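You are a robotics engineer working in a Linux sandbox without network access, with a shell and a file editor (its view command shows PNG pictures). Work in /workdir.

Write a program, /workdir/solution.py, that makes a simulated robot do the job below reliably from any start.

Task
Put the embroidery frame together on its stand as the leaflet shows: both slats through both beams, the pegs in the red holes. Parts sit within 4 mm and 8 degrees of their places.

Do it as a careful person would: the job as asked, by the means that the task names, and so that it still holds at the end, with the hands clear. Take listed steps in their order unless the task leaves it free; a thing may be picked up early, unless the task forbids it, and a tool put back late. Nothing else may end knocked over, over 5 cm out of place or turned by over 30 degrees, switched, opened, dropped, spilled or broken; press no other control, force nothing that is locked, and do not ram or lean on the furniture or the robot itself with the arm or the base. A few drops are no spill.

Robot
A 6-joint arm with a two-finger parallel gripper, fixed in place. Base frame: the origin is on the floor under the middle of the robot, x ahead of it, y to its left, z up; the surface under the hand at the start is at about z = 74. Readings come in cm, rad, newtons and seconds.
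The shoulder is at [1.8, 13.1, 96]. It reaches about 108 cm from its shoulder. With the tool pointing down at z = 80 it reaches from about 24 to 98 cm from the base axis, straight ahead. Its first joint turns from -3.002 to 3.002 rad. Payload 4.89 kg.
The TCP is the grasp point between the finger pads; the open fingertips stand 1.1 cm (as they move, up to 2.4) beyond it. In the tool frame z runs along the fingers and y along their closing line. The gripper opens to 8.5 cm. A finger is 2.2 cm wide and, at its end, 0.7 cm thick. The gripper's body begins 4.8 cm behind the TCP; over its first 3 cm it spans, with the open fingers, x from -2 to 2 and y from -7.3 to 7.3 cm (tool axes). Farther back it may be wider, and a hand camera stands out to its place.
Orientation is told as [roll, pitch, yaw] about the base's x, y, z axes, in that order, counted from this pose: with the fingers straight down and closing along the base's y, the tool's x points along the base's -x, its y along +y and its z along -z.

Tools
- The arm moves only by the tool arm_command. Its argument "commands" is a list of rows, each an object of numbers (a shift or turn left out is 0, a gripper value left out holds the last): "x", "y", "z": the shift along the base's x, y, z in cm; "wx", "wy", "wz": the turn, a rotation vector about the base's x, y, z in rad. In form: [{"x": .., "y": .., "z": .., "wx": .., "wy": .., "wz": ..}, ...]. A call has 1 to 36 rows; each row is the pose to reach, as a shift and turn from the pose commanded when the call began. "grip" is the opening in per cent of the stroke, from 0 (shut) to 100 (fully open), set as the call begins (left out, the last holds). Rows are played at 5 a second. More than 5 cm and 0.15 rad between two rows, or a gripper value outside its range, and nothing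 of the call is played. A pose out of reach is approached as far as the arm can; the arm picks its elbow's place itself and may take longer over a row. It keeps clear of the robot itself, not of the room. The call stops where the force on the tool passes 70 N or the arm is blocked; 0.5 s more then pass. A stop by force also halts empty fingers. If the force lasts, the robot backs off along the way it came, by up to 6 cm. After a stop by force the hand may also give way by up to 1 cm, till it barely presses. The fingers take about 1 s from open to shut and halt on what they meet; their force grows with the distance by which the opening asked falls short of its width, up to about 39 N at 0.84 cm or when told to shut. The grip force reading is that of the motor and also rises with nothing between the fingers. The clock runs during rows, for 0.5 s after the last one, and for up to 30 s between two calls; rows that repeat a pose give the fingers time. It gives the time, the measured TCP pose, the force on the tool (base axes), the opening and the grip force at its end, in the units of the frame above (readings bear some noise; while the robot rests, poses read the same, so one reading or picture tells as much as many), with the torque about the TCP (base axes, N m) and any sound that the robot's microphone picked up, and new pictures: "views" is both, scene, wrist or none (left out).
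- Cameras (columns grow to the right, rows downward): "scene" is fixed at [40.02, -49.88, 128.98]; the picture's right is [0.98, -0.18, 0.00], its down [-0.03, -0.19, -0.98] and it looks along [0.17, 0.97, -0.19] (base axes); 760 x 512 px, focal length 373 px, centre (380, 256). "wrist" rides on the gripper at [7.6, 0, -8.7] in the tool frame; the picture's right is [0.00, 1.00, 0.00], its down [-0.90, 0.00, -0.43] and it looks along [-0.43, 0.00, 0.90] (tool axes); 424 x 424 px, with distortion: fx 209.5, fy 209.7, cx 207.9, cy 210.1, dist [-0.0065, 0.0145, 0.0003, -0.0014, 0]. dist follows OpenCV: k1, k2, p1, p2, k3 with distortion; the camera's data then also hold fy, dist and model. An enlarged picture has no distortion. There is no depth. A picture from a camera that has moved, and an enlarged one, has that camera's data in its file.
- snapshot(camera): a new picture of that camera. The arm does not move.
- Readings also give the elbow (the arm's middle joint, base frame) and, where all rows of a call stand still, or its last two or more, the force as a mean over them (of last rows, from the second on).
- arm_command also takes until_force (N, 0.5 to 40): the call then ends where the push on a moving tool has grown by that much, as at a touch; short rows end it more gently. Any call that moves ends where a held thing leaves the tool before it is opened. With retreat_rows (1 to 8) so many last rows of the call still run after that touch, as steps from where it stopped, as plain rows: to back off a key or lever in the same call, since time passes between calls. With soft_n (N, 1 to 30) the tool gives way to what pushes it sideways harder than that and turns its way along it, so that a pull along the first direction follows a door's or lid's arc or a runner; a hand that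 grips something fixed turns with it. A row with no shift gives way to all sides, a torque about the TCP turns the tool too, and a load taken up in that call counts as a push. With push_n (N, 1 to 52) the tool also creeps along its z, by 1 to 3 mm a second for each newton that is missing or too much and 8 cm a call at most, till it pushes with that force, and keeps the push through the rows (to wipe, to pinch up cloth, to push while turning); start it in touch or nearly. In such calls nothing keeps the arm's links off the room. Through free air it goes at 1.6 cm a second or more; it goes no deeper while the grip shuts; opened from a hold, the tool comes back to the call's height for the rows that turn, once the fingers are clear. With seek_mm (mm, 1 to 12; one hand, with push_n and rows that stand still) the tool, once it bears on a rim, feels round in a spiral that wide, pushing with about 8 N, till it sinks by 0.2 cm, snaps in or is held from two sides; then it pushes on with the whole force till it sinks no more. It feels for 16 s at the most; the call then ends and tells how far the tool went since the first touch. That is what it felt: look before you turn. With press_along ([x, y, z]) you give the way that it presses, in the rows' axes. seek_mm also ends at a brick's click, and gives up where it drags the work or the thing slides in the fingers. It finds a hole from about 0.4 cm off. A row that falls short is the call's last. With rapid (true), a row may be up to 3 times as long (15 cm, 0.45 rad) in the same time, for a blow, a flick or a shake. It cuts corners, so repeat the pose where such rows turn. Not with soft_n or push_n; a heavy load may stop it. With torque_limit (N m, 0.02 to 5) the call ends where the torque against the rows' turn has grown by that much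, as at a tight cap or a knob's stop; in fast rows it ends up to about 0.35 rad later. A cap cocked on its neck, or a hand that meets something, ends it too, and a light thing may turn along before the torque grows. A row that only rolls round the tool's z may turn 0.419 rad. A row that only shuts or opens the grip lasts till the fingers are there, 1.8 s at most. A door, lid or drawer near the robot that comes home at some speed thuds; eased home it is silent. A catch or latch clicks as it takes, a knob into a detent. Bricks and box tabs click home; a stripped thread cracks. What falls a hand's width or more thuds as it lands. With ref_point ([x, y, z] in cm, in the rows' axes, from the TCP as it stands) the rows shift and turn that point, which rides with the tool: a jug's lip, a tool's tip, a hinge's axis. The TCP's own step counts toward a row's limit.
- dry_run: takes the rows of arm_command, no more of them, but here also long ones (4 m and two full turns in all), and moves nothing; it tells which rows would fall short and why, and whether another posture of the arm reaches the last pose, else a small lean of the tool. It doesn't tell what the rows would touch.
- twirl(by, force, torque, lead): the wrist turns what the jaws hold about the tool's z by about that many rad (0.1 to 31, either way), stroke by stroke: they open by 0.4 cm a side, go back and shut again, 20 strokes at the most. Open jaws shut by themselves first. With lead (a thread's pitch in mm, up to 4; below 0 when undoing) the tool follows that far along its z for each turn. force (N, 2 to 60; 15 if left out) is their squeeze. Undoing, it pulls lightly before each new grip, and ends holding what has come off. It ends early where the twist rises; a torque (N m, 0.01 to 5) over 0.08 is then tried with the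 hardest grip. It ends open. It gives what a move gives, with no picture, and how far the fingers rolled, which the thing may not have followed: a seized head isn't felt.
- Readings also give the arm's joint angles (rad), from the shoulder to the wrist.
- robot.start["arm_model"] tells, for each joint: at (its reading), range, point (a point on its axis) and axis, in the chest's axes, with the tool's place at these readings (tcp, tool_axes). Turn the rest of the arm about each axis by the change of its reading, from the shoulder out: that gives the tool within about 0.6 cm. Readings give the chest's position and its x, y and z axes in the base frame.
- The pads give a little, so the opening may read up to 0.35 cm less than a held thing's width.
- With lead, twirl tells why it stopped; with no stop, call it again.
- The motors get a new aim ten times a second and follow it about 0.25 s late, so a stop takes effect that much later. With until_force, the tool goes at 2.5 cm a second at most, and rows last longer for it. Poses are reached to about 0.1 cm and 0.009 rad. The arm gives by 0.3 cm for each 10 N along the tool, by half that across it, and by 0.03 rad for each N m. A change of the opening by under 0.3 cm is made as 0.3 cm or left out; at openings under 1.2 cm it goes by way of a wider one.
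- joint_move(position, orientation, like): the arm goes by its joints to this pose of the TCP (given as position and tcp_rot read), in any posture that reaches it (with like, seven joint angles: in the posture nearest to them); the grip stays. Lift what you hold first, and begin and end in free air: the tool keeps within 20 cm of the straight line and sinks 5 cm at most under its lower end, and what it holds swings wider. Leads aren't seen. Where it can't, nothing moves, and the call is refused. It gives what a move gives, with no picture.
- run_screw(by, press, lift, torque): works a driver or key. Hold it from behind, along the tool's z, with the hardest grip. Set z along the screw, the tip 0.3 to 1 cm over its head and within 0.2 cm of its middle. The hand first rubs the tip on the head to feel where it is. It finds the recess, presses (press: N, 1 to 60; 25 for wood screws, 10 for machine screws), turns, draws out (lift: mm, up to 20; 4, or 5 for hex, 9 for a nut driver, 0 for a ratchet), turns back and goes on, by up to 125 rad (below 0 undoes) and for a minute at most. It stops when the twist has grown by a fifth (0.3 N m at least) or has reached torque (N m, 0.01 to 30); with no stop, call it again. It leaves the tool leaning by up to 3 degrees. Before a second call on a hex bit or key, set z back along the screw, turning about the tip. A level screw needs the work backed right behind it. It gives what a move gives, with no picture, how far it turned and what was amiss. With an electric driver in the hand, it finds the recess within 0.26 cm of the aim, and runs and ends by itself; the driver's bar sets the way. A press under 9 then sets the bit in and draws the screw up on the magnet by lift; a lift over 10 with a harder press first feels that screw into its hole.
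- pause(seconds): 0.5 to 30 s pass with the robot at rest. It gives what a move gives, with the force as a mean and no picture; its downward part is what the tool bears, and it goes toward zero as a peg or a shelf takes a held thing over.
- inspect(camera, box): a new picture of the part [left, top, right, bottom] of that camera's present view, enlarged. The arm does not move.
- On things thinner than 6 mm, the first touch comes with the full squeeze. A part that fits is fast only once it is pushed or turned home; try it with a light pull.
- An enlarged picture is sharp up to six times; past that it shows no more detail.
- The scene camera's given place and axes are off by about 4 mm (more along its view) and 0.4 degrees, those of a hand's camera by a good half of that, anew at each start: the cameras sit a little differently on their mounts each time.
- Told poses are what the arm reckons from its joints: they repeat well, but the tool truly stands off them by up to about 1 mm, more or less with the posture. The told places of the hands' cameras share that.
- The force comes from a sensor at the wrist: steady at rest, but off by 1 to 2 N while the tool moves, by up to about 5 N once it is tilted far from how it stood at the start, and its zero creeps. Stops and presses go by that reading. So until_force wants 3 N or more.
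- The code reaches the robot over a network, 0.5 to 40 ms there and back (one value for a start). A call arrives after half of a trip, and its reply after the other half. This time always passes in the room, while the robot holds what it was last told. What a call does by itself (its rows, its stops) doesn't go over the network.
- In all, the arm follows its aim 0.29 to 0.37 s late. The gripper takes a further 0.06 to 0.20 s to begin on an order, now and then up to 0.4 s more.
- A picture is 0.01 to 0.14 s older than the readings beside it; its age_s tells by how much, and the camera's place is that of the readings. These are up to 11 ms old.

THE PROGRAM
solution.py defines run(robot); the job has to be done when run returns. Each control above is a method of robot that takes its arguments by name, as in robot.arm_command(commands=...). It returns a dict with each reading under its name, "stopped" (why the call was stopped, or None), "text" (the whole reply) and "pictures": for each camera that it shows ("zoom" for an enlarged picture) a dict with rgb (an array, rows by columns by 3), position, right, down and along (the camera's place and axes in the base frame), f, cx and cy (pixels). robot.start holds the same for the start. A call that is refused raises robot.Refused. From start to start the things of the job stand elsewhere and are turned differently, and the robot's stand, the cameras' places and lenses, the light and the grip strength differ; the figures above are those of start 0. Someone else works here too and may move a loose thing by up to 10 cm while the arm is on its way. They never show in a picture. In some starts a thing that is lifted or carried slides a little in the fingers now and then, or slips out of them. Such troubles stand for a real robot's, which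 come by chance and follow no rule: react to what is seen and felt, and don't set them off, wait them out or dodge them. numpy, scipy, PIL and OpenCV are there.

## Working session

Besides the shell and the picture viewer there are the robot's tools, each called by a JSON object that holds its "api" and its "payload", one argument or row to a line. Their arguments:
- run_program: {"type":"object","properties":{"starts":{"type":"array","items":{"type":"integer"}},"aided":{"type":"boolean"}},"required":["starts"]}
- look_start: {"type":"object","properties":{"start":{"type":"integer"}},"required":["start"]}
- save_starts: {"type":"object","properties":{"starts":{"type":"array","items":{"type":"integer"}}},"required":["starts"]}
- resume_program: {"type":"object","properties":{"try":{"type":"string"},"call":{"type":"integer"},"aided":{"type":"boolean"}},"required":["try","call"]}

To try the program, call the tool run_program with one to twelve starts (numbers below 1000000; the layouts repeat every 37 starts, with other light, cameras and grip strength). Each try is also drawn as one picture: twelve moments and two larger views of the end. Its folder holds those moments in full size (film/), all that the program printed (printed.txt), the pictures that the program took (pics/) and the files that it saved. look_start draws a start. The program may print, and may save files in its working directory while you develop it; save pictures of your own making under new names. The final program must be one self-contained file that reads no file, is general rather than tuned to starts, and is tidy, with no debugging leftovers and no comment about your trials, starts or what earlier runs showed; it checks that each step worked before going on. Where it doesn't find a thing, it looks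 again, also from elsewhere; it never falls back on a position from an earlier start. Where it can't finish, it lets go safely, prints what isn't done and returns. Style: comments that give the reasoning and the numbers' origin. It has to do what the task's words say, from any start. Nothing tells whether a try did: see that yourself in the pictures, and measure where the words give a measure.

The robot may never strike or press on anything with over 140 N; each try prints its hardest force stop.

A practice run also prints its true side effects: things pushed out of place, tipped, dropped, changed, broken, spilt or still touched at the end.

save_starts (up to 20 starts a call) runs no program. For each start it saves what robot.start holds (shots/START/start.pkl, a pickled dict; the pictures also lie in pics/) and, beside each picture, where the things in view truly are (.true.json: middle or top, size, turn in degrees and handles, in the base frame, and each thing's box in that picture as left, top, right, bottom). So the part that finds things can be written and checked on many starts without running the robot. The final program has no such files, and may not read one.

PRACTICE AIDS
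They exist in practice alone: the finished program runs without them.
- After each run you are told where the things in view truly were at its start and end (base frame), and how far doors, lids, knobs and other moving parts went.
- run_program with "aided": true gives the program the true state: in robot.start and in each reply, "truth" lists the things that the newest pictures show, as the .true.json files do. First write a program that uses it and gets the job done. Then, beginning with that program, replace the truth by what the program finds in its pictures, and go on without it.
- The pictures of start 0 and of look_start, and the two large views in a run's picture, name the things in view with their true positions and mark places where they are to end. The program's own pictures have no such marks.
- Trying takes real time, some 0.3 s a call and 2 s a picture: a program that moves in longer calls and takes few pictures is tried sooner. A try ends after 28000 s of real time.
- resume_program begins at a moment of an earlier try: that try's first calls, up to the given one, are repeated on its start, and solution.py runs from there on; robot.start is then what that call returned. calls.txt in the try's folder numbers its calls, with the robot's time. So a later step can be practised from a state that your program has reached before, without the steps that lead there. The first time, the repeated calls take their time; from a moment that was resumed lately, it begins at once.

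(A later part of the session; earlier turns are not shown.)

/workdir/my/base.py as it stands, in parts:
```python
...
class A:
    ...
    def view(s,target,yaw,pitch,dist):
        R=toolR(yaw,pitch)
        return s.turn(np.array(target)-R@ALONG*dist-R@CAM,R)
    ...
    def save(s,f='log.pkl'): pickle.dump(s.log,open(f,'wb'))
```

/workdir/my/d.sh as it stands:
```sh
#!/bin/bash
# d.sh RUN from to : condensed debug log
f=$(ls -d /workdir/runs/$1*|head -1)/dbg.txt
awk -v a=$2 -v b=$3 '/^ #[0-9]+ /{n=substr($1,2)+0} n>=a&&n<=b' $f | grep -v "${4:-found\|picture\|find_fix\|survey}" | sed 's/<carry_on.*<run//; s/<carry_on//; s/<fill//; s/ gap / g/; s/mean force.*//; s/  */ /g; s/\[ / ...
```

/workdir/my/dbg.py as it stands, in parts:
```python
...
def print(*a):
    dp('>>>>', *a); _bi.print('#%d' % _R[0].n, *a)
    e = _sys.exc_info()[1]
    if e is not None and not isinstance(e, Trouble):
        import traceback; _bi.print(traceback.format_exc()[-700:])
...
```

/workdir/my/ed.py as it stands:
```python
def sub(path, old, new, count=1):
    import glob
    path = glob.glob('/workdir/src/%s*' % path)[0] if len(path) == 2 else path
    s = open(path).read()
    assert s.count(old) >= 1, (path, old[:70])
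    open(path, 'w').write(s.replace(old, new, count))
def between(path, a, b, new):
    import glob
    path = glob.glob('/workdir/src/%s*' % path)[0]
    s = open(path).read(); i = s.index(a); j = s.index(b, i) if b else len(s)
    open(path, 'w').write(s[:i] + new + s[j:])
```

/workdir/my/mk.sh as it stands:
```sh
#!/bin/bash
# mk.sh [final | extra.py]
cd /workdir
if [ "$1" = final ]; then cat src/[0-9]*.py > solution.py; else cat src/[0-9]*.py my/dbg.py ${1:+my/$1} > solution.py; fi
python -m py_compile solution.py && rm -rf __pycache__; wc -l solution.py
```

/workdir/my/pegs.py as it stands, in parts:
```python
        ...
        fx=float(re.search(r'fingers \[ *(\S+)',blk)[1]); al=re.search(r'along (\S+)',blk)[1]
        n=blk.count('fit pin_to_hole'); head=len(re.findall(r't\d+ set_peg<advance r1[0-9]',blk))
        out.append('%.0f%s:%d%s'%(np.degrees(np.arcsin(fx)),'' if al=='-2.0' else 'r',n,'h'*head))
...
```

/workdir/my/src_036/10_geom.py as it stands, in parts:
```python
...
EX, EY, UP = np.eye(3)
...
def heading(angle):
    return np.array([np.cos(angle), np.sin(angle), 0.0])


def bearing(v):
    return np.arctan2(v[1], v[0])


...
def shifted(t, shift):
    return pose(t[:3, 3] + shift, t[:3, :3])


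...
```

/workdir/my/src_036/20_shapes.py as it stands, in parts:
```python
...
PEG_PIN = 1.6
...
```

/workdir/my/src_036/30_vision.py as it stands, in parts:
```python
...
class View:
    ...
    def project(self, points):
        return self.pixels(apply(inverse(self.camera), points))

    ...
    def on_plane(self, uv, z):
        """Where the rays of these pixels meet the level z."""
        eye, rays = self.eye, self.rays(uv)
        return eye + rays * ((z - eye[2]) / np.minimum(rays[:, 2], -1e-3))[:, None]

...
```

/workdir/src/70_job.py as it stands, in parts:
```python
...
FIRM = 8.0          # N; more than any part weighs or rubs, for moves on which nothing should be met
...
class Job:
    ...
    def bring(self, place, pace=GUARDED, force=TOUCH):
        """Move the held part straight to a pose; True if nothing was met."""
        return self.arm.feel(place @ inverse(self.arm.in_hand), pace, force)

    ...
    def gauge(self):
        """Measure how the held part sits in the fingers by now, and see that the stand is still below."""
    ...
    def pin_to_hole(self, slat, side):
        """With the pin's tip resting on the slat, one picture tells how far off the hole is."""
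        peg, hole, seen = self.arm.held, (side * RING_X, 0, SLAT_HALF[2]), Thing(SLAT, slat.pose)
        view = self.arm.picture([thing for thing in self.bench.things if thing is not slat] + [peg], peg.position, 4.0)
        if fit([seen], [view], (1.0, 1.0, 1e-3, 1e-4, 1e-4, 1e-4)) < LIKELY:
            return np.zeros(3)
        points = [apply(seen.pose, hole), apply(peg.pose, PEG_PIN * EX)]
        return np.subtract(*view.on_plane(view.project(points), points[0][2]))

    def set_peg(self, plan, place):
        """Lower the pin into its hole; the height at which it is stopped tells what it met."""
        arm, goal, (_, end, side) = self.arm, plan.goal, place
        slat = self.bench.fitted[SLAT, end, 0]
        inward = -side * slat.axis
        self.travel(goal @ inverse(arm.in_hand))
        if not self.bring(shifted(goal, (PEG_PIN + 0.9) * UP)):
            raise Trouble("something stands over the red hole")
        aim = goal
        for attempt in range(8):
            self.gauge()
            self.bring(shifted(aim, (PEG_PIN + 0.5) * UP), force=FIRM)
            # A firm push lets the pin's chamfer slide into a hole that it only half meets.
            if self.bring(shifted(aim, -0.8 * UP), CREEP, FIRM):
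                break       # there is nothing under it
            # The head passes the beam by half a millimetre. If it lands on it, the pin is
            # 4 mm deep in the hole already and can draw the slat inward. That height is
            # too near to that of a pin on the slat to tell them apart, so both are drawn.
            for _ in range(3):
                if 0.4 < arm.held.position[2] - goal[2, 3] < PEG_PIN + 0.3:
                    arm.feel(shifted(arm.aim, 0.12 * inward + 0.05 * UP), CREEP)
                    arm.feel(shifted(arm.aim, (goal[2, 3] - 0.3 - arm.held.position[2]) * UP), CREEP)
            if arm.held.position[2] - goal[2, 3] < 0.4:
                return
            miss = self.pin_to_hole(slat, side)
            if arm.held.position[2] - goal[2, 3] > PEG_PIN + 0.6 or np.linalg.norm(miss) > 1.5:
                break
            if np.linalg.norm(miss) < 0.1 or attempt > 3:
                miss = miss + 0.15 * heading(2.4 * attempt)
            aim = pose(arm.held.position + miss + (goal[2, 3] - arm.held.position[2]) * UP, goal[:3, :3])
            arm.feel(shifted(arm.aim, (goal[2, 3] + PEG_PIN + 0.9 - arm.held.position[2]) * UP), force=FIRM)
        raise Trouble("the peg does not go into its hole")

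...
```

```bash
cd /workdir && cat > my/pv.py <<'E'
import sys,glob
from PIL import Image,ImageDraw
run,cols,w=sys.argv[1],int(sys.argv[2]),int(sys.argv[3]); want=[int(x) for x in sys.argv[4:]]
fs=sorted(glob.glob(f'/workdir/runs/{run}/pics/*_zoom.png'),key=lambda f:int(f.split('/')[-1].split('_')[0]))
ins=[int(l.split()[0]) for l in open(f'/workdir/runs/{run}/calls.txt') if 'inspect' in l]
m=dict(zip(ins,fs)); S=Image.new('RGB',(w*cols,w*((len(want)+cols-1)//cols)))
for k,n in enumerate(want):
    im=Image.open(m[n]).convert('RGB').resize((w,w)); ImageDraw.Draw(im).text((3,3),str(n),fill='yellow'); S.paste(im,(w*(k%cols),w*(k//cols)))
S.save('/workdir/my/s.png')
E
python my/pv.py 038_start219 5 290 169 180 218 232 252 263 274 296 329 350
```

```text
(no output)
```

View /workdir/my/s.png

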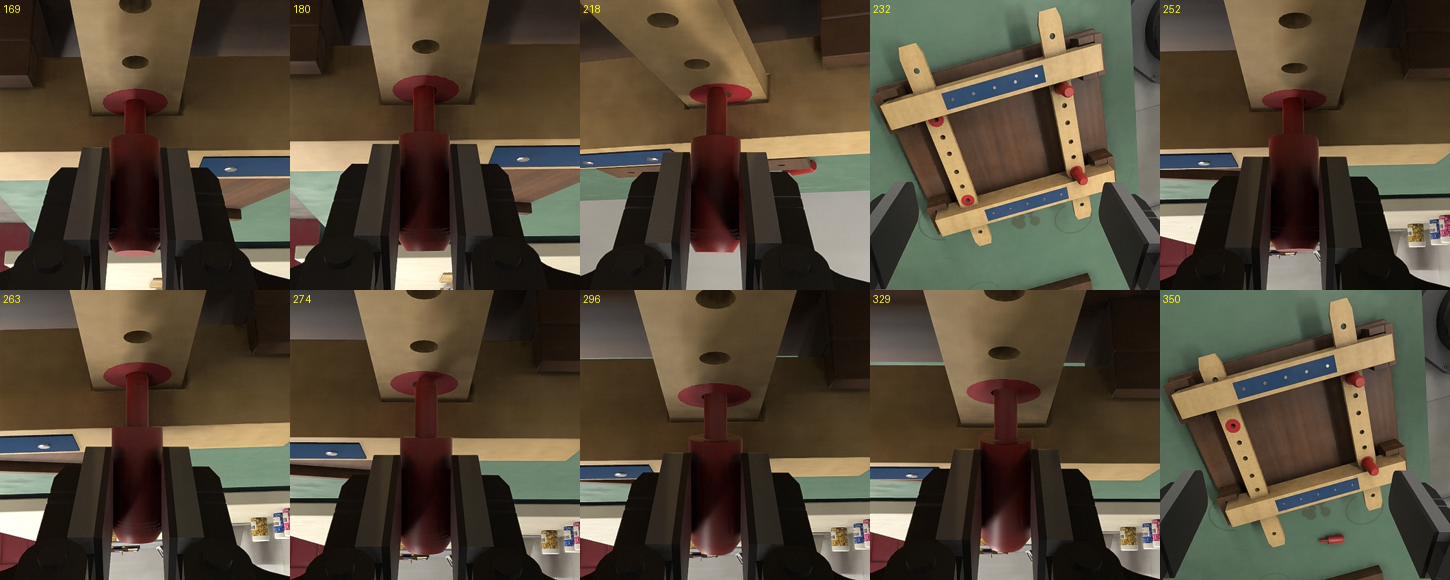

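```bash
cd /workdir && cat > my/t31.py <<'E'
import glob,collections
C=collections.Counter(); ex=[]
for f in sorted(glob.glob('runs/0[2-3]*_start*/dbg.txt')):
    if int(f[5:8])<22: continue
    n=0
    for l in open(f):
        if 'picture measure<gauge<set_peg' in l: n+=1
        elif n and l.startswith(' #') and 'release<work_on' in l: C[n,'ok']+=1; ex+=[(f[5:-8],l.split()[0],n)]*(n>2); n=0
        elif n and l.startswith('>>>>'): C[n,l[24:50].strip()]+=1; n=0
for k in sorted(C): print(k,C[k])
print(ex)
E
python my/t31.py
```

```text
(1, 'a slat does not sit in its') 1
(1, 'gether.') 16
(1, 'ok') 99
(1, 'the peg is not where it wa') 1
(1, 'the peg slipped out of the') 2
(1, 'the peg was dropped on pur') 13
(2, 'a slat does not sit in its') 1
(2, 'gether.') 8
(2, 'ok') 1
(2, 'the peg is not where it wa') 2
(2, 'the peg slipped out of the') 5
(2, 'the peg was dropped on pur') 7
(3, 'gether.') 3
(3, 'no peg is to be had.') 2
(3, 'the peg slipped out of the') 2
(3, 'the peg was dropped on pur') 8
(4, 'gether.') 16
(5, 'gether.') 1
(11, 'the peg does not go into i') 1
[]
```

```bash
cd /workdir && cat > my/t31.py <<'E'
import glob,collections
C=collections.Counter(); ex=[]
for f in sorted(glob.glob('runs/0[2-3]*_start*/dbg.txt')):
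    if int(f[5:8])<22: continue
    n=0
    for l in open(f):
        if 'picture measure<gauge<set_peg' in l: n+=1
        elif n and 'picture look<check_frame' in l: C[n,'ok']+=1; ex+=[(f[5:-8],l.split()[0],n)]*(n>2); n=0
        elif n and l.startswith('>>>>'): C[n,l[24:50].strip()]+=1; n=0
for k in sorted(C): print(k,C[k])
print(ex)
E
python my/t31.py
```

```text
(1, 'ok') 275
(1, 'the peg is not where it wa') 1
(1, 'the peg was dropped on pur') 11
(2, 'ok') 4
(2, 'the peg is not where it wa') 1
(8, 'the peg does not go into i') 1
[]
```

{"api": "run_program", "payload": {
  "starts": [219]
}}

```text
start 219: the program ran to its end; ended at 763 s after 348 calls; force stops 0; side effects: none; picture: runs/041_start219/film.png
truly, at the start (base frame, cm): frame stand middle [57.0, 56.7, 76.6], turned -45.0 degrees; frame beam middle [43.2, 66.3, 75.6], turned 136.0 degrees; frame beam middle [42.0, 77.8, 75.6], turned -56.0 degrees; frame slat middle [76.5, 30.0, 76.3], turned -64.0 degrees; frame slat middle [83.7, 33.6, 76.3], turned -64.0 degrees; frame peg middle [20.9, 75.4, 74.7], turned -133.0 degrees; frame peg middle [28.2, 64.5, 74.7], turned -124.0 degrees
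truly, at the end (base frame, cm): frame stand middle [57.1, 56.8, 76.6], turned -44.0 degrees; frame beam middle [63.1, 50.8, 79.6], turned -44.0 degrees; frame beam middle [51.0, 62.6, 79.6], turned 136.0 degrees; frame slat middle [62.6, 62.3, 79.5], turned 136.0 degrees; frame slat middle [51.5, 50.9, 79.5], turned 135.0 degrees; frame peg middle [47.1, 55.2, 80.6], turned -150.0 degrees; frame peg middle [67.0, 58.0, 80.6], turned 59.0 degrees; frame peg middle [58.1, 66.6, 80.6], turned 176.0 degrees; frame peg middle [55.9, 46.6, 80.6], turned 48.0 degrees; slat rest middle [80.1, 31.8, 74.9], turned -64.0 degrees; frame leaflet middle [85.7, 82.4, 87.3], turned -41.0 degrees
#234 Looking again, for the peg does not go into its hole.
#258 Looking again, for a slat does not sit in its place.
#348 The frame is put together.
```

```bash
cd /workdir && grep "== seat" runs/041_start219/dbg.txt; n=$(grep -m1 "set_peg" runs/041_start219/dbg.txt | awk '{print substr($1,2)}'); my/d.sh 041_start219 $((n-10)) $((n+26)) "found\|picture\|check_frame stand" 150 | sed 's/<work_on//; s/<advance//' | head -48
```

```text
== seat [0.15 0.24 0.3 ] [-0.0007 -0.0018 -0.0006]
 #125 t287 travel<look<check_frame r15 [62.82, 52.48, 102.06] g8.47 F[-0.2, -0.8, 0.2] 
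 fit sits_in beam q0.90 [63.1 50.75 79.57] y45.75 t[-0.1 -0.32] moved [0.09 -0.01 0.02] [-0.32 0.1 0.09]
 fit sits_in beam q0.92 [63.09 50.75 79.55] y45.75 t[0 0] moved [0 0 0.] [0 0 0.09]
 fit sits_in beam q0.92 [50.87 62.47 79.4 ] y45.50 t[0.08 -0.86] moved [-0.08 0.02 -0.15] [-0.85 -0.08 -0.16]
 fit sits_in beam q0.89 [50.9 62.43 79.55] y45.43 t[0 0] moved [-0.01 -0.05 0 ] [0 0 -0.23]
 fit sits_in slat q0.93 [51.5 50.77 79.43] y136.40 t[-0.18 0.31] moved [-0.15 -0.09 -0.12] [0.31 0.18 0.16]
 fit sits_in slat q0.94 [51.52 50.77 79.55] y136.41 t[0 0] moved [-0.01 -0.01 0 ] [0 0 0.17]
 fit sits_in slat q0.97 [62.78 62.21 79.41] y136.22 t[-0.2 -0.34] moved [-0.2 0.05 -0.14] [-0.34 0.2 -0.02]
 fit sits_in slat q0.87 [62.76 62.16 79.55] y136.31 t[0 0] moved [-0.02 0.05 0 ] [0 0 0.08]
 fit sits_in peg q0.00 [56.01 46.5 79.95] y45.26 t[-90. 0] moved [0. 0 0.] [0. 0 0]
 fit sits_in peg q0.17 [47.15 54.92 79.75] y112.08 t[-89.91 -0.04] moved [0.2 0.01 -0.18] [0. -0.08 -0.04]
 fit sits_in peg q0.00 [67.24 57.88 79.95] y-41.59 t[-90. 0] moved [0. 0 0.] [0. 0 0]
 fit sits_in peg q0.00 [58.27 66.44 79.95] y-41.59 t[-90. 0] moved [0. 0 0.] [0. 0 0.]
 #127 t293 travel<look<scan r20 [29.95, 66.8, 89.52] g8.47 F[0.3, -1.3, 1.1] 
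 fit look_closely peg q0.96 [28.82 63.99 74.7 ] y-34.56 t[0. 0] moved [0 0 0] [0. 0 -0.01]
== take peg at [28.82 63.99 74.7 ] y-34.56 t[0. 0] cost 1.1 along -2.0 fingers [0.77 0 -0.64] g3.0 goal [56.01 46.5 79.95] y45.26 t[-90. 0]
 #129 t298 travel<take r20 [26.37, 65.67, 86.03] g8.47 F[-0.4, -1.7, -1.0] 
 fit measure peg q0.99 [28.78 64.06 74.7 ] y-34.17 t[0 0] moved [-0.07 0.03 0 ] [0 0 0.39]
 #131 t303 take r20 [26.37, 65.7, 76.57] g3.00 F[-0.5, -2.2, -0.7] 
 fit measure peg q0.94 [28.73 64.09 74.7 ] y-34.29 t[0. 0] moved [-0.06 0 0 ] [0 0 -0.13]
 #133 t304 close_on<take r2 [26.36, 65.69, 76.57] g1.41 F[-0.8, -1.9, -1.2] 
 in hand off [-0.18 0 -0.01] [0.11 0.02 -0.38]
 #134 t309 rise<travel<set_peg r23 [26.36, 65.76, 87.07] g1.41 F[-0.7, -1.8, -1.8] 
 #135 t316 travel<set_peg r32 [54.73, 47.75, 88.98] g1.41 F[-1.0, -1.4, -1.4] 
 #136 t319 bring<set_peg r9 [54.75, 47.74, 85.3] g1.41 F[-0.5, -1.5, -1.1] 
 fit measure peg q1.00 [56.09 46.45 82.45] y-156.12 t[-89.59 0.38] moved [-0.01 -0.01 0 ] [0 0 0.37]
 #138 t320 bring<set_peg r2 [54.75, 47.74, 84.86] g1.41 F[-0.7, -1.4, -0.7] 
 #139 t323 bring<set_peg r26 [54.77, 47.76, 84.37] g1.41 F[-0.9, -1.1, -0.2] row 9: TOUCH
 #140 t324 set_peg r3 [54.65, 47.77, 84.38] g1.41 F[-1.1, -1.4, -0.7] 
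 #141 t326 set_peg r17 [54.66, 47.8, 84.06] g1.41 F[-0.5, -0.7, -0.1] row 7: TOUCH
 #142 t327 set_peg r3 [54.56, 47.91, 84.07] g1.41 F[-0.2, -1.5, -0.4] 
 #143 t328 set_peg r15 [54.55, 47.92, 84.05] g1.41 F[-0.8, -1.1, -0.2] row 4: TOUCH
 #144 t330 set_peg r3 [54.45, 47.94, 84.05] g1.41 F[-0.5, -1.6, -1.0] 
 #145 t333 set_peg r15 [54.49, 47.97, 82.81] g1.41 F[-0.6, -1.3, 0.0] row 15: TOUCH
 #146 t334 release r2 [54.49, 47.97, 82.81] g2.37 F[-0.8, -1.8, -0.8] 
 #147 t336 rise<travel<look r8 [54.47, 47.97, 85.98] g2.37 F[-0.6, -1.3, -1.5] 
 #148 t341 travel<look<check_frame r21 [55.66, 55.19, 102.93] g8.51 F[-0.2, -0.8, 0.3] 
 #150 t345 travel<look<check_frame r15 [62.76, 52.55, 102.03] g8.51 F[-0.4, -0.2, 1.0] 
 fit sits_in beam q0.91 [63.09 50.77 79.57] y45.74 t[-0.21 -0.32] moved [0.06 0 0.02] [-0.32 0.2 0.07]
 fit sits_in beam q0.92 [63.09 50.77 79.55] y45.74 t[0 0] moved [-0.01 0 0. ] [0 0 0.08]
 fit sits_in beam q0.92 [50.91 62.46 79.47] y45.63 t[-0.18 -0.68] moved [-0.09 -0.02 -0.08] [-0.68 0.17 -0.04]
 fit sits_in beam q0.88 [50.92 62.44 79.55] y45.53 t[0 0] moved [0 -0.02 0 ] [0 0 -0.14]
 fit sits_in slat q0.94 [51.43 50.81 79.5 ] y136.15 t[-0.25 0.84] moved [-0.07 -0.06 -0.05] [0.84 0.25 -0.02]
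 fit sits_in slat q0.94 [51.45 50.8 79.55] y136.13 t[0 0] moved [-0.02 -0.01 0 ] [0. 0 -0.04]
 fit sits_in slat q0.97 [62.77 62.22 79.42] y136.17 t[-0.2 -0.28] moved [-0.2 0.06 -0.13] [-0.28 0.2 0 ]
 fit sits_in slat q0.98 [62.76 62.17 79.55] y136.25 t[0 0] moved [-0.02 0.05 0 ] [0 0 0.08]
 fit sits_in peg q0.95 [55.91 46.58 79.83] y49.89 t[-89.09 -0.91] moved [0.12 -0.04 0.06] [-0.04 -0.06 -0.91]
 fit sits_in peg q0.97 [55.89 46.55 79.95] y-46.02 t[-90. 0] moved [0. 0.03 -0.01] [0. 0 0]
```

```bash
cd /workdir && my/d.sh 041_start219 151 200 "found\|picture\|check_frame\|sits_in\|travel\|r3 \|take " 130 | sed 's/<work_on//; s/<advance//; s/ F\[[^]]*\]//; s/ g1.4.//' | head -44
```

```text
 fit look_closely peg q0.92 [21.39 74.87 74.7 ] y-43.77 t[0. 0] moved [0 0 0] [0 0 0]
 fit measure peg q1.00 [21.34 74.93 74.7 ] y-43.14 t[0. 0] moved [-0.08 0.02 0 ] [0 0 0.63]
 #156 t360 take r20 [19.15, 76.9, 76.66] g3.00 
 fit measure peg q0.93 [21.3 74.97 74.7 ] y-43.36 t[0. 0] moved [-0.05 0 0 ] [0 0 -0.22]
 #158 t362 close_on<take r2 [19.25, 76.9, 76.66] 
 in hand off [-0.1 0 0.05] [0. -0.37 -0.18]
 #161 t375 bring<set_peg r9 [47.98, 53.42, 85.21] 
 fit measure peg q1.00 [46.97 55.12 82.42] y52.29 t[-89.01 0.92] moved [-0.01 -0.01 0 ] [0 0 0.64]
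 #163 t376 bring<set_peg r2 [47.98, 53.42, 84.82] 
 #164 t381 bring<set_peg r26 [48.03, 53.42, 82.68] row 23: TOUCH
 #165 t382 release r2 [48.03, 53.43, 82.69] g2.37 
 fit look_closely peg q1.00 [19.52 84.83 74.7 ] y83.57 t[0 0] moved [0 0 0] [0. 0 -0.01]
 fit measure peg q1.00 [19.52 84.81 74.7 ] y83.62 t[0 0] moved [-0.03 0 0 ] [0 0 0.06]
 #175 t412 take r20 [19.19, 81.88, 76.66] g3.03 
 fit measure peg q0.96 [19.52 84.8 74.7 ] y83.14 t[0 0] moved [0 0 0] [0 0 -0.48]
 #177 t414 close_on<take r2 [19.19, 81.88, 76.66] 
 in hand off [0.01 0.01 0.02] [0 0.14 -0.37]
 #180 t428 bring<set_peg r9 [65.91, 59.26, 85.37] 
 fit measure peg q0.96 [67.34 57.94 82.42] y64.66 t[-89.31 -0.65] moved [0 -0.05 0 ] [0 0 -0.44]
 #182 t429 bring<set_peg r2 [65.8, 59.29, 84.96] 
 #183 t432 bring<set_peg r26 [65.8, 59.35, 84.16] row 13: TOUCH
 #185 t435 set_peg r15 [65.73, 59.35, 84.18] row 4: TOUCH
 #187 t437 set_peg r14 [65.63, 59.44, 84.16] row 4: TOUCH
 #189 t440 set_peg r14 [65.53, 59.46, 84.13] row 4: TOUCH
 fit pin_to_hole slat q1.00 [62.65 62.31 79.55] y136.30 t[0. 0] moved [0.19 -0.01 0 ] [0 0 0]
 #191 t442 set_peg r4 [65.54, 59.46, 85.36] 
 fit measure peg q0.68 [66.94 58.12 82.49] y143.99 t[-89.55 0.06] moved [-0.09 0.01 0 ] [0 0 0.4]
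 #193 t443 bring<set_peg r4 [66.39, 58.76, 84.92] g1.37 
 #194 t446 bring<set_peg r26 [66.39, 58.75, 84.23] g1.37 row 12: TOUCH
 #196 t449 set_peg r16 [66.37, 58.77, 84.23] g1.37 row 5: TOUCH
 #198 t451 set_peg r16 [66.27, 58.89, 84.25] g1.37 row 4: TOUCH
 #200 t454 set_peg r16 [66.18, 59.0, 84.25] g1.37 row 5: TOUCH
```

```bash
cd /workdir && python - <<'E'
import sys; sys.path.insert(0,'my')
from ed import *
sub('70','''        return np.subtract(*view.on_plane(view.project(points), points[0][2]))
''','''        miss = np.subtract(*view.on_plane(view.project(points), points[0][2]))
        # A tip that has sunk into the hole's mouth seems nearer than it is: then only the offset to the side counts.
        sight = heading(bearing(points[0] - view.eye))
        return miss - (points[1][2] < points[0][2] - 0.1) * (miss @ sight) * sight
''')
sub('70','''        for attempt in range(8):
            self.gauge()
            self.bring(shifted(aim, (PEG_PIN + 0.5) * UP), force=FIRM)''','''        for attempt in range(4):    # each push may tilt the peg in the fingers; after that a new grip is better
            self.gauge()
            self.bring(shifted(aim, (PEG_PIN + 0.5) * UP), force=FIRM)''')
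sub('70','''            if np.linalg.norm(miss) < 0.1 or attempt > 3:
                miss = miss + 0.15 * heading(2.4 * attempt)
''','''            if np.linalg.norm(miss) < 0.05:     # the same spot would not do again
                miss = -0.15 * inward
''')
E
my/mk.sh
```

```text
2226 solution.py
```

{"api": "run_program", "payload": {
  "starts": [219]
}}

```text
start 219: the program ran to its end; ended at 663 s after 287 calls; force stops 0; side effects: none; picture: runs/042_start219/film.png
truly, at the start (base frame, cm): frame stand middle [57.0, 56.7, 76.6], turned -45.0 degrees; frame beam middle [43.2, 66.3, 75.6], turned 136.0 degrees; frame beam middle [42.0, 77.8, 75.6], turned -56.0 degrees; frame slat middle [76.5, 30.0, 76.3], turned -64.0 degrees; frame slat middle [83.7, 33.6, 76.3], turned -64.0 degrees; frame peg middle [20.9, 75.4, 74.7], turned -133.0 degrees; frame peg middle [28.2, 64.5, 74.7], turned -124.0 degrees
truly, at the end (base frame, cm): frame stand middle [50.9, 53.2, 76.6], turned -37.0 degrees; frame beam middle [44.1, 58.3, 79.6], turned 143.0 degrees; frame beam middle [57.6, 48.0, 79.6], turned -37.0 degrees; frame slat middle [46.0, 46.7, 79.5], turned 143.0 degrees; frame slat middle [55.7, 59.5, 79.5], turned -37.0 degrees; frame peg middle [41.1, 50.5, 80.6], turned -10.0 degrees; frame peg middle [60.6, 55.7, 80.6], turned 37.0 degrees; frame peg middle [50.7, 63.2, 80.6], turned -152.0 degrees; frame peg middle [50.9, 43.0, 80.6], turned 54.0 degrees; slat rest middle [80.1, 31.8, 74.9], turned -64.0 degrees; frame leaflet middle [85.7, 82.4, 87.3], turned -41.0 degrees
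#32 Looking again, for the fingers met something above the beam.
#195 Looking again, for the peg slipped out of the fingers.
#287 The frame is put together.
```

```bash
cd /workdir && grep -n "fit check_frame stand\|>>>>\|fit study stand" runs/042_start219/dbg.txt | awk '{print $1,$3,$4,$5,$6,$7,$8}' | awk '{k=substr($5,1,3)} k!=p{print} {p=k}' | head -12; my/d.sh 042_start219 29 35 "found\|picture\|sits_in" 130 | head -9; echo; grep -c "picture pin_to_hole" runs/042_start219/dbg.txt; grep "picture measure<gauge<set_peg\|picture pin_to_hole" runs/042_start219/dbg.txt | awk '{printf "%s:%s ",$1,substr($3,1,3)}'
```

```text
18: study stand q0.65 [56.97 56.11 74.
49: study stand q0.81 [57.12 56.49 74.
80:>>>> again, for the fingers met something
99: study stand q0.03 [56.58 57.09 74.
102: study stand q0.77 [50.85 52.91 74.
368:>>>> again, for the peg slipped out
383: study stand q0.52 [50.9 53.03 74.
573:>>>> frame is put together.  
 #29 t70 travel<take<work_on r6 [43.2, 66.15, 85.56] g8.51 F[-0.1, -0.1, 0.3] 
 fit measure beam q0.99 [43.15 66.23 75.55] y-134.32 t[0. 0] moved [0. -0.05 0 ] [0. 0 -0.04]
 #31 t74 take<work_on<advance r17 [43.14, 66.18, 78.17] g4.62 F[-0.2, 0.7, 1.4] row 17: TOUCH
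 #32 t75 take<work_on<advance r2 [43.13, 66.18, 78.17] g4.62 F[-0.4, 0.3, 1.5] row 2: TOUCH
>>>> Looking again, for the fingers met something above the beam.
 #33 t76 let_go r2 [43.13, 66.18, 78.18] g4.62 F[-0.5, -0.1, 1.1] 
 #34 t80 rise<let_go r16 [43.09, 66.19, 85.54] g4.62 F[-0.3, -0.3, -0.3] 
 #35 t82 travel<survey r10 [19.22, 64.65, 110.96] g8.51 F[-0.6, 0.0, 0.0] 

0
#172:mea #224:mea #243:mea #279:mea 
```

```bash
cd /workdir && cat my/mk.sh && ls && ls my && cat my/chk.py
```

```text
#!/bin/bash
# mk.sh [final | extra.py]
cd /workdir
if [ "$1" = final ]; then cat src/[0-9]*.py > solution.py; else cat src/[0-9]*.py my/dbg.py ${1:+my/$1} > solution.py; fi
python -m py_compile solution.py && rm -rf __pycache__; wc -l solution.py
my
pics
runs
shots
solution.py
src
start0
base.py
c006.npy
cal1.py
cal2.py
chk.py
col.py
d.sh
dbg.py
dev.py
dims.py
e1.py
e2.py
e27_plate.txt
e3.py
e4.py
e5.py
e6.py
ed.py
gremlin.py
l1.png
l2.png
lay.py
leaf.py
lg.py
meas.py
mk.sh
mont.py
ortho.py
pegs.py
prof.py
pv.py
s.png
s1.png
scenes0.png
scenes12.png
scenes18.png
scenes6.png
sheet.py
slips.py
src_019
src_023
src_025
src_028
src_036
t1.py
t10.py
t11.py
t12.py
t13.py
t14.py
t14b.py
t15.py
t16.py
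t17.py
t17b.py
t18.py
t19.py
t2.py
t20.py
t21.py
t22.py
t23.py
t24.py
t25.py
t26.py
t27.py
t27b.py
t28.py
t29.py
t3.py
t30.py
t31.py
t4.py
t5.py
t6.py
t7.py
t8.py
t9.py
v.py
x0.py
x1.py
import numpy as np
D={
200:((48.6,48.1,-53),[(53.6,41.3),(43.3,54.8)],[(42.1,43.2),(54.9,52.8)],[(58.6,47.9),(51.2,57.8),(45.9,38.2),(38.4,48.1)]),
201:((63.2,48.0,-45),[(69.3,42.0),(57.2,54.0)],[(57.7,42.3),(68.9,53.7)],[(64.4,58.0),(53.2,46.6),(62.1,37.9),(73.3,49.4)]),
202:((53.7,37.5,-44),[(59.9,31.6),(47.7,43.4)],[(48.2,31.8),(59.4,43.2)],[(55.0,47.6),(52.6,27.5),(63.8,38.9),(43.7,36.1)]),
203:((56.2,47.5,-43),[(50.1,53.4),(62.5,41.8)],[(61.8,53.5),(50.9,41.8)],[(55.4,37.5),(66.3,49.2),(57.3,57.7),(46.4,46.0)]),
204:((60.6,50.3,-46),[(66.6,44.2),(54.8,56.4)],[(54.9,44.8),(66.4,55.9)],[(62.2,60.3),(50.6,49.2),(70.8,51.4),(59.2,40.3)]),
205:((53.2,54.1,134),[(59.1,47.9),(47.3,60.2)],[(47.4,48.4),(59.1,59.6)],[(54.7,64.0),(43.2,52.9),(51.8,44.0),(63.4,55.1)]),
206:((48.7,49.3,-39),[(55.2,44.0),(42.0,54.6)],[(53.7,55.5),(43.5,43.1)],[(38.7,47.0),(58.5,51.6),(48.8,59.3),(48.3,39.2)]),
207:((50.6,48.1,-44),[(44.4,53.9),(56.8,42.3)],[(45.0,42.3),(56.2,53.8)],[(49.5,38.1),(40.6,46.6),(60.6,49.6),(51.7,58.1)]),
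208:((53.6,47.3,-46),[(47.6,53.3),(59.5,41.2)],[(47.8,41.6),(59.4,52.8)],[(63.7,48.3),(55.1,57.2),(43.6,46.1),(52.1,37.2)]),
209:((55.8,52.7,-45),[(49.7,58.7),(61.8,46.6)],[(50.1,46.9),(61.5,58.2)],[(65.9,53.8),(45.7,51.3),(54.5,42.5),(57.1,62.5)]),
210:((53.2,46.7,-47),[(47.4,52.9),(59.1,40.5)],[(47.5,41.2),(59.0,52.3)],[(54.8,56.8),(51.8,36.7),(43.3,45.7),(63.2,47.9)]),
211:((61.9,39.6,-40),[(68.5,34.1),(55.6,45.1)],[(56.8,33.6),(67.3,45.8)],[(62.6,49.8),(52.1,37.6),(61.6,29.5),(72.0,41.7)]),
}
for s,(st,b,sl,p) in D.items():
    a=np.radians(st[2]); R=np.array([[np.cos(a),-np.sin(a)],[np.sin(a),np.cos(a)]])
    loc=lambda q:(np.array(q)-st[:2])@R
    e=[np.linalg.norm(np.abs(loc(q))-w,axis=1).max() for q,w in ((b,(8.5,0)),(sl,(0,8.0)),(p,(6.2,8.0)))]
    print(s,'worst mm beam/slat/peg',np.round(10*np.array(e),1), 'distinct holes',len({tuple(np.sign(x)) for x in loc(p)}))
```

```bash
cd /workdir && my/mk.sh final && awk 'length>120' solution.py | wc -l; python -m pyflakes solution.py 2>&1 | head; grep -n -i -E "open\(|pickle|np\.load|np\.save|imwrite|truth|debug|TODO|start [0-9]|trial|earlier run" solution.py | head; grep -n "print(" solution.py; cp solution.py my/final_043.py; md5sum solution.py
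```

```text
2152 solution.py
0
python3.13: No module named pyflakes
654:def footprint(view, blob, z):
707:        _, _, length, width = footprint(view, blob, TABLE_Z + 3.1)
715:    middle, _, length, _ = footprint(view, blob, TABLE_Z + 2.7)
758:            ring = footprint(view, blob, TABLE_Z + CRADLE_FLOOR)[0]
780:            middle, yaw, length, _ = footprint(view, blob, TABLE_Z + floor + PEG_RADIUS)
788:                    middle = footprint(view, blob, TABLE_Z + floor + PEG_HEAD / 2)[0]
868:        _, _, length, width = footprint(view, blob, TABLE_Z + 2)
2145:            print(f"Looking again, for {trouble}.")
2150:        print(f"The hand could not be drawn back: {trouble}.")
2152:    print(f"Not done; still to be fitted: {', '.join(missing)}." if missing else "The frame is put together.")
5eedcd43cffdd6f0dfd5bb8dd393841d  solution.py
```

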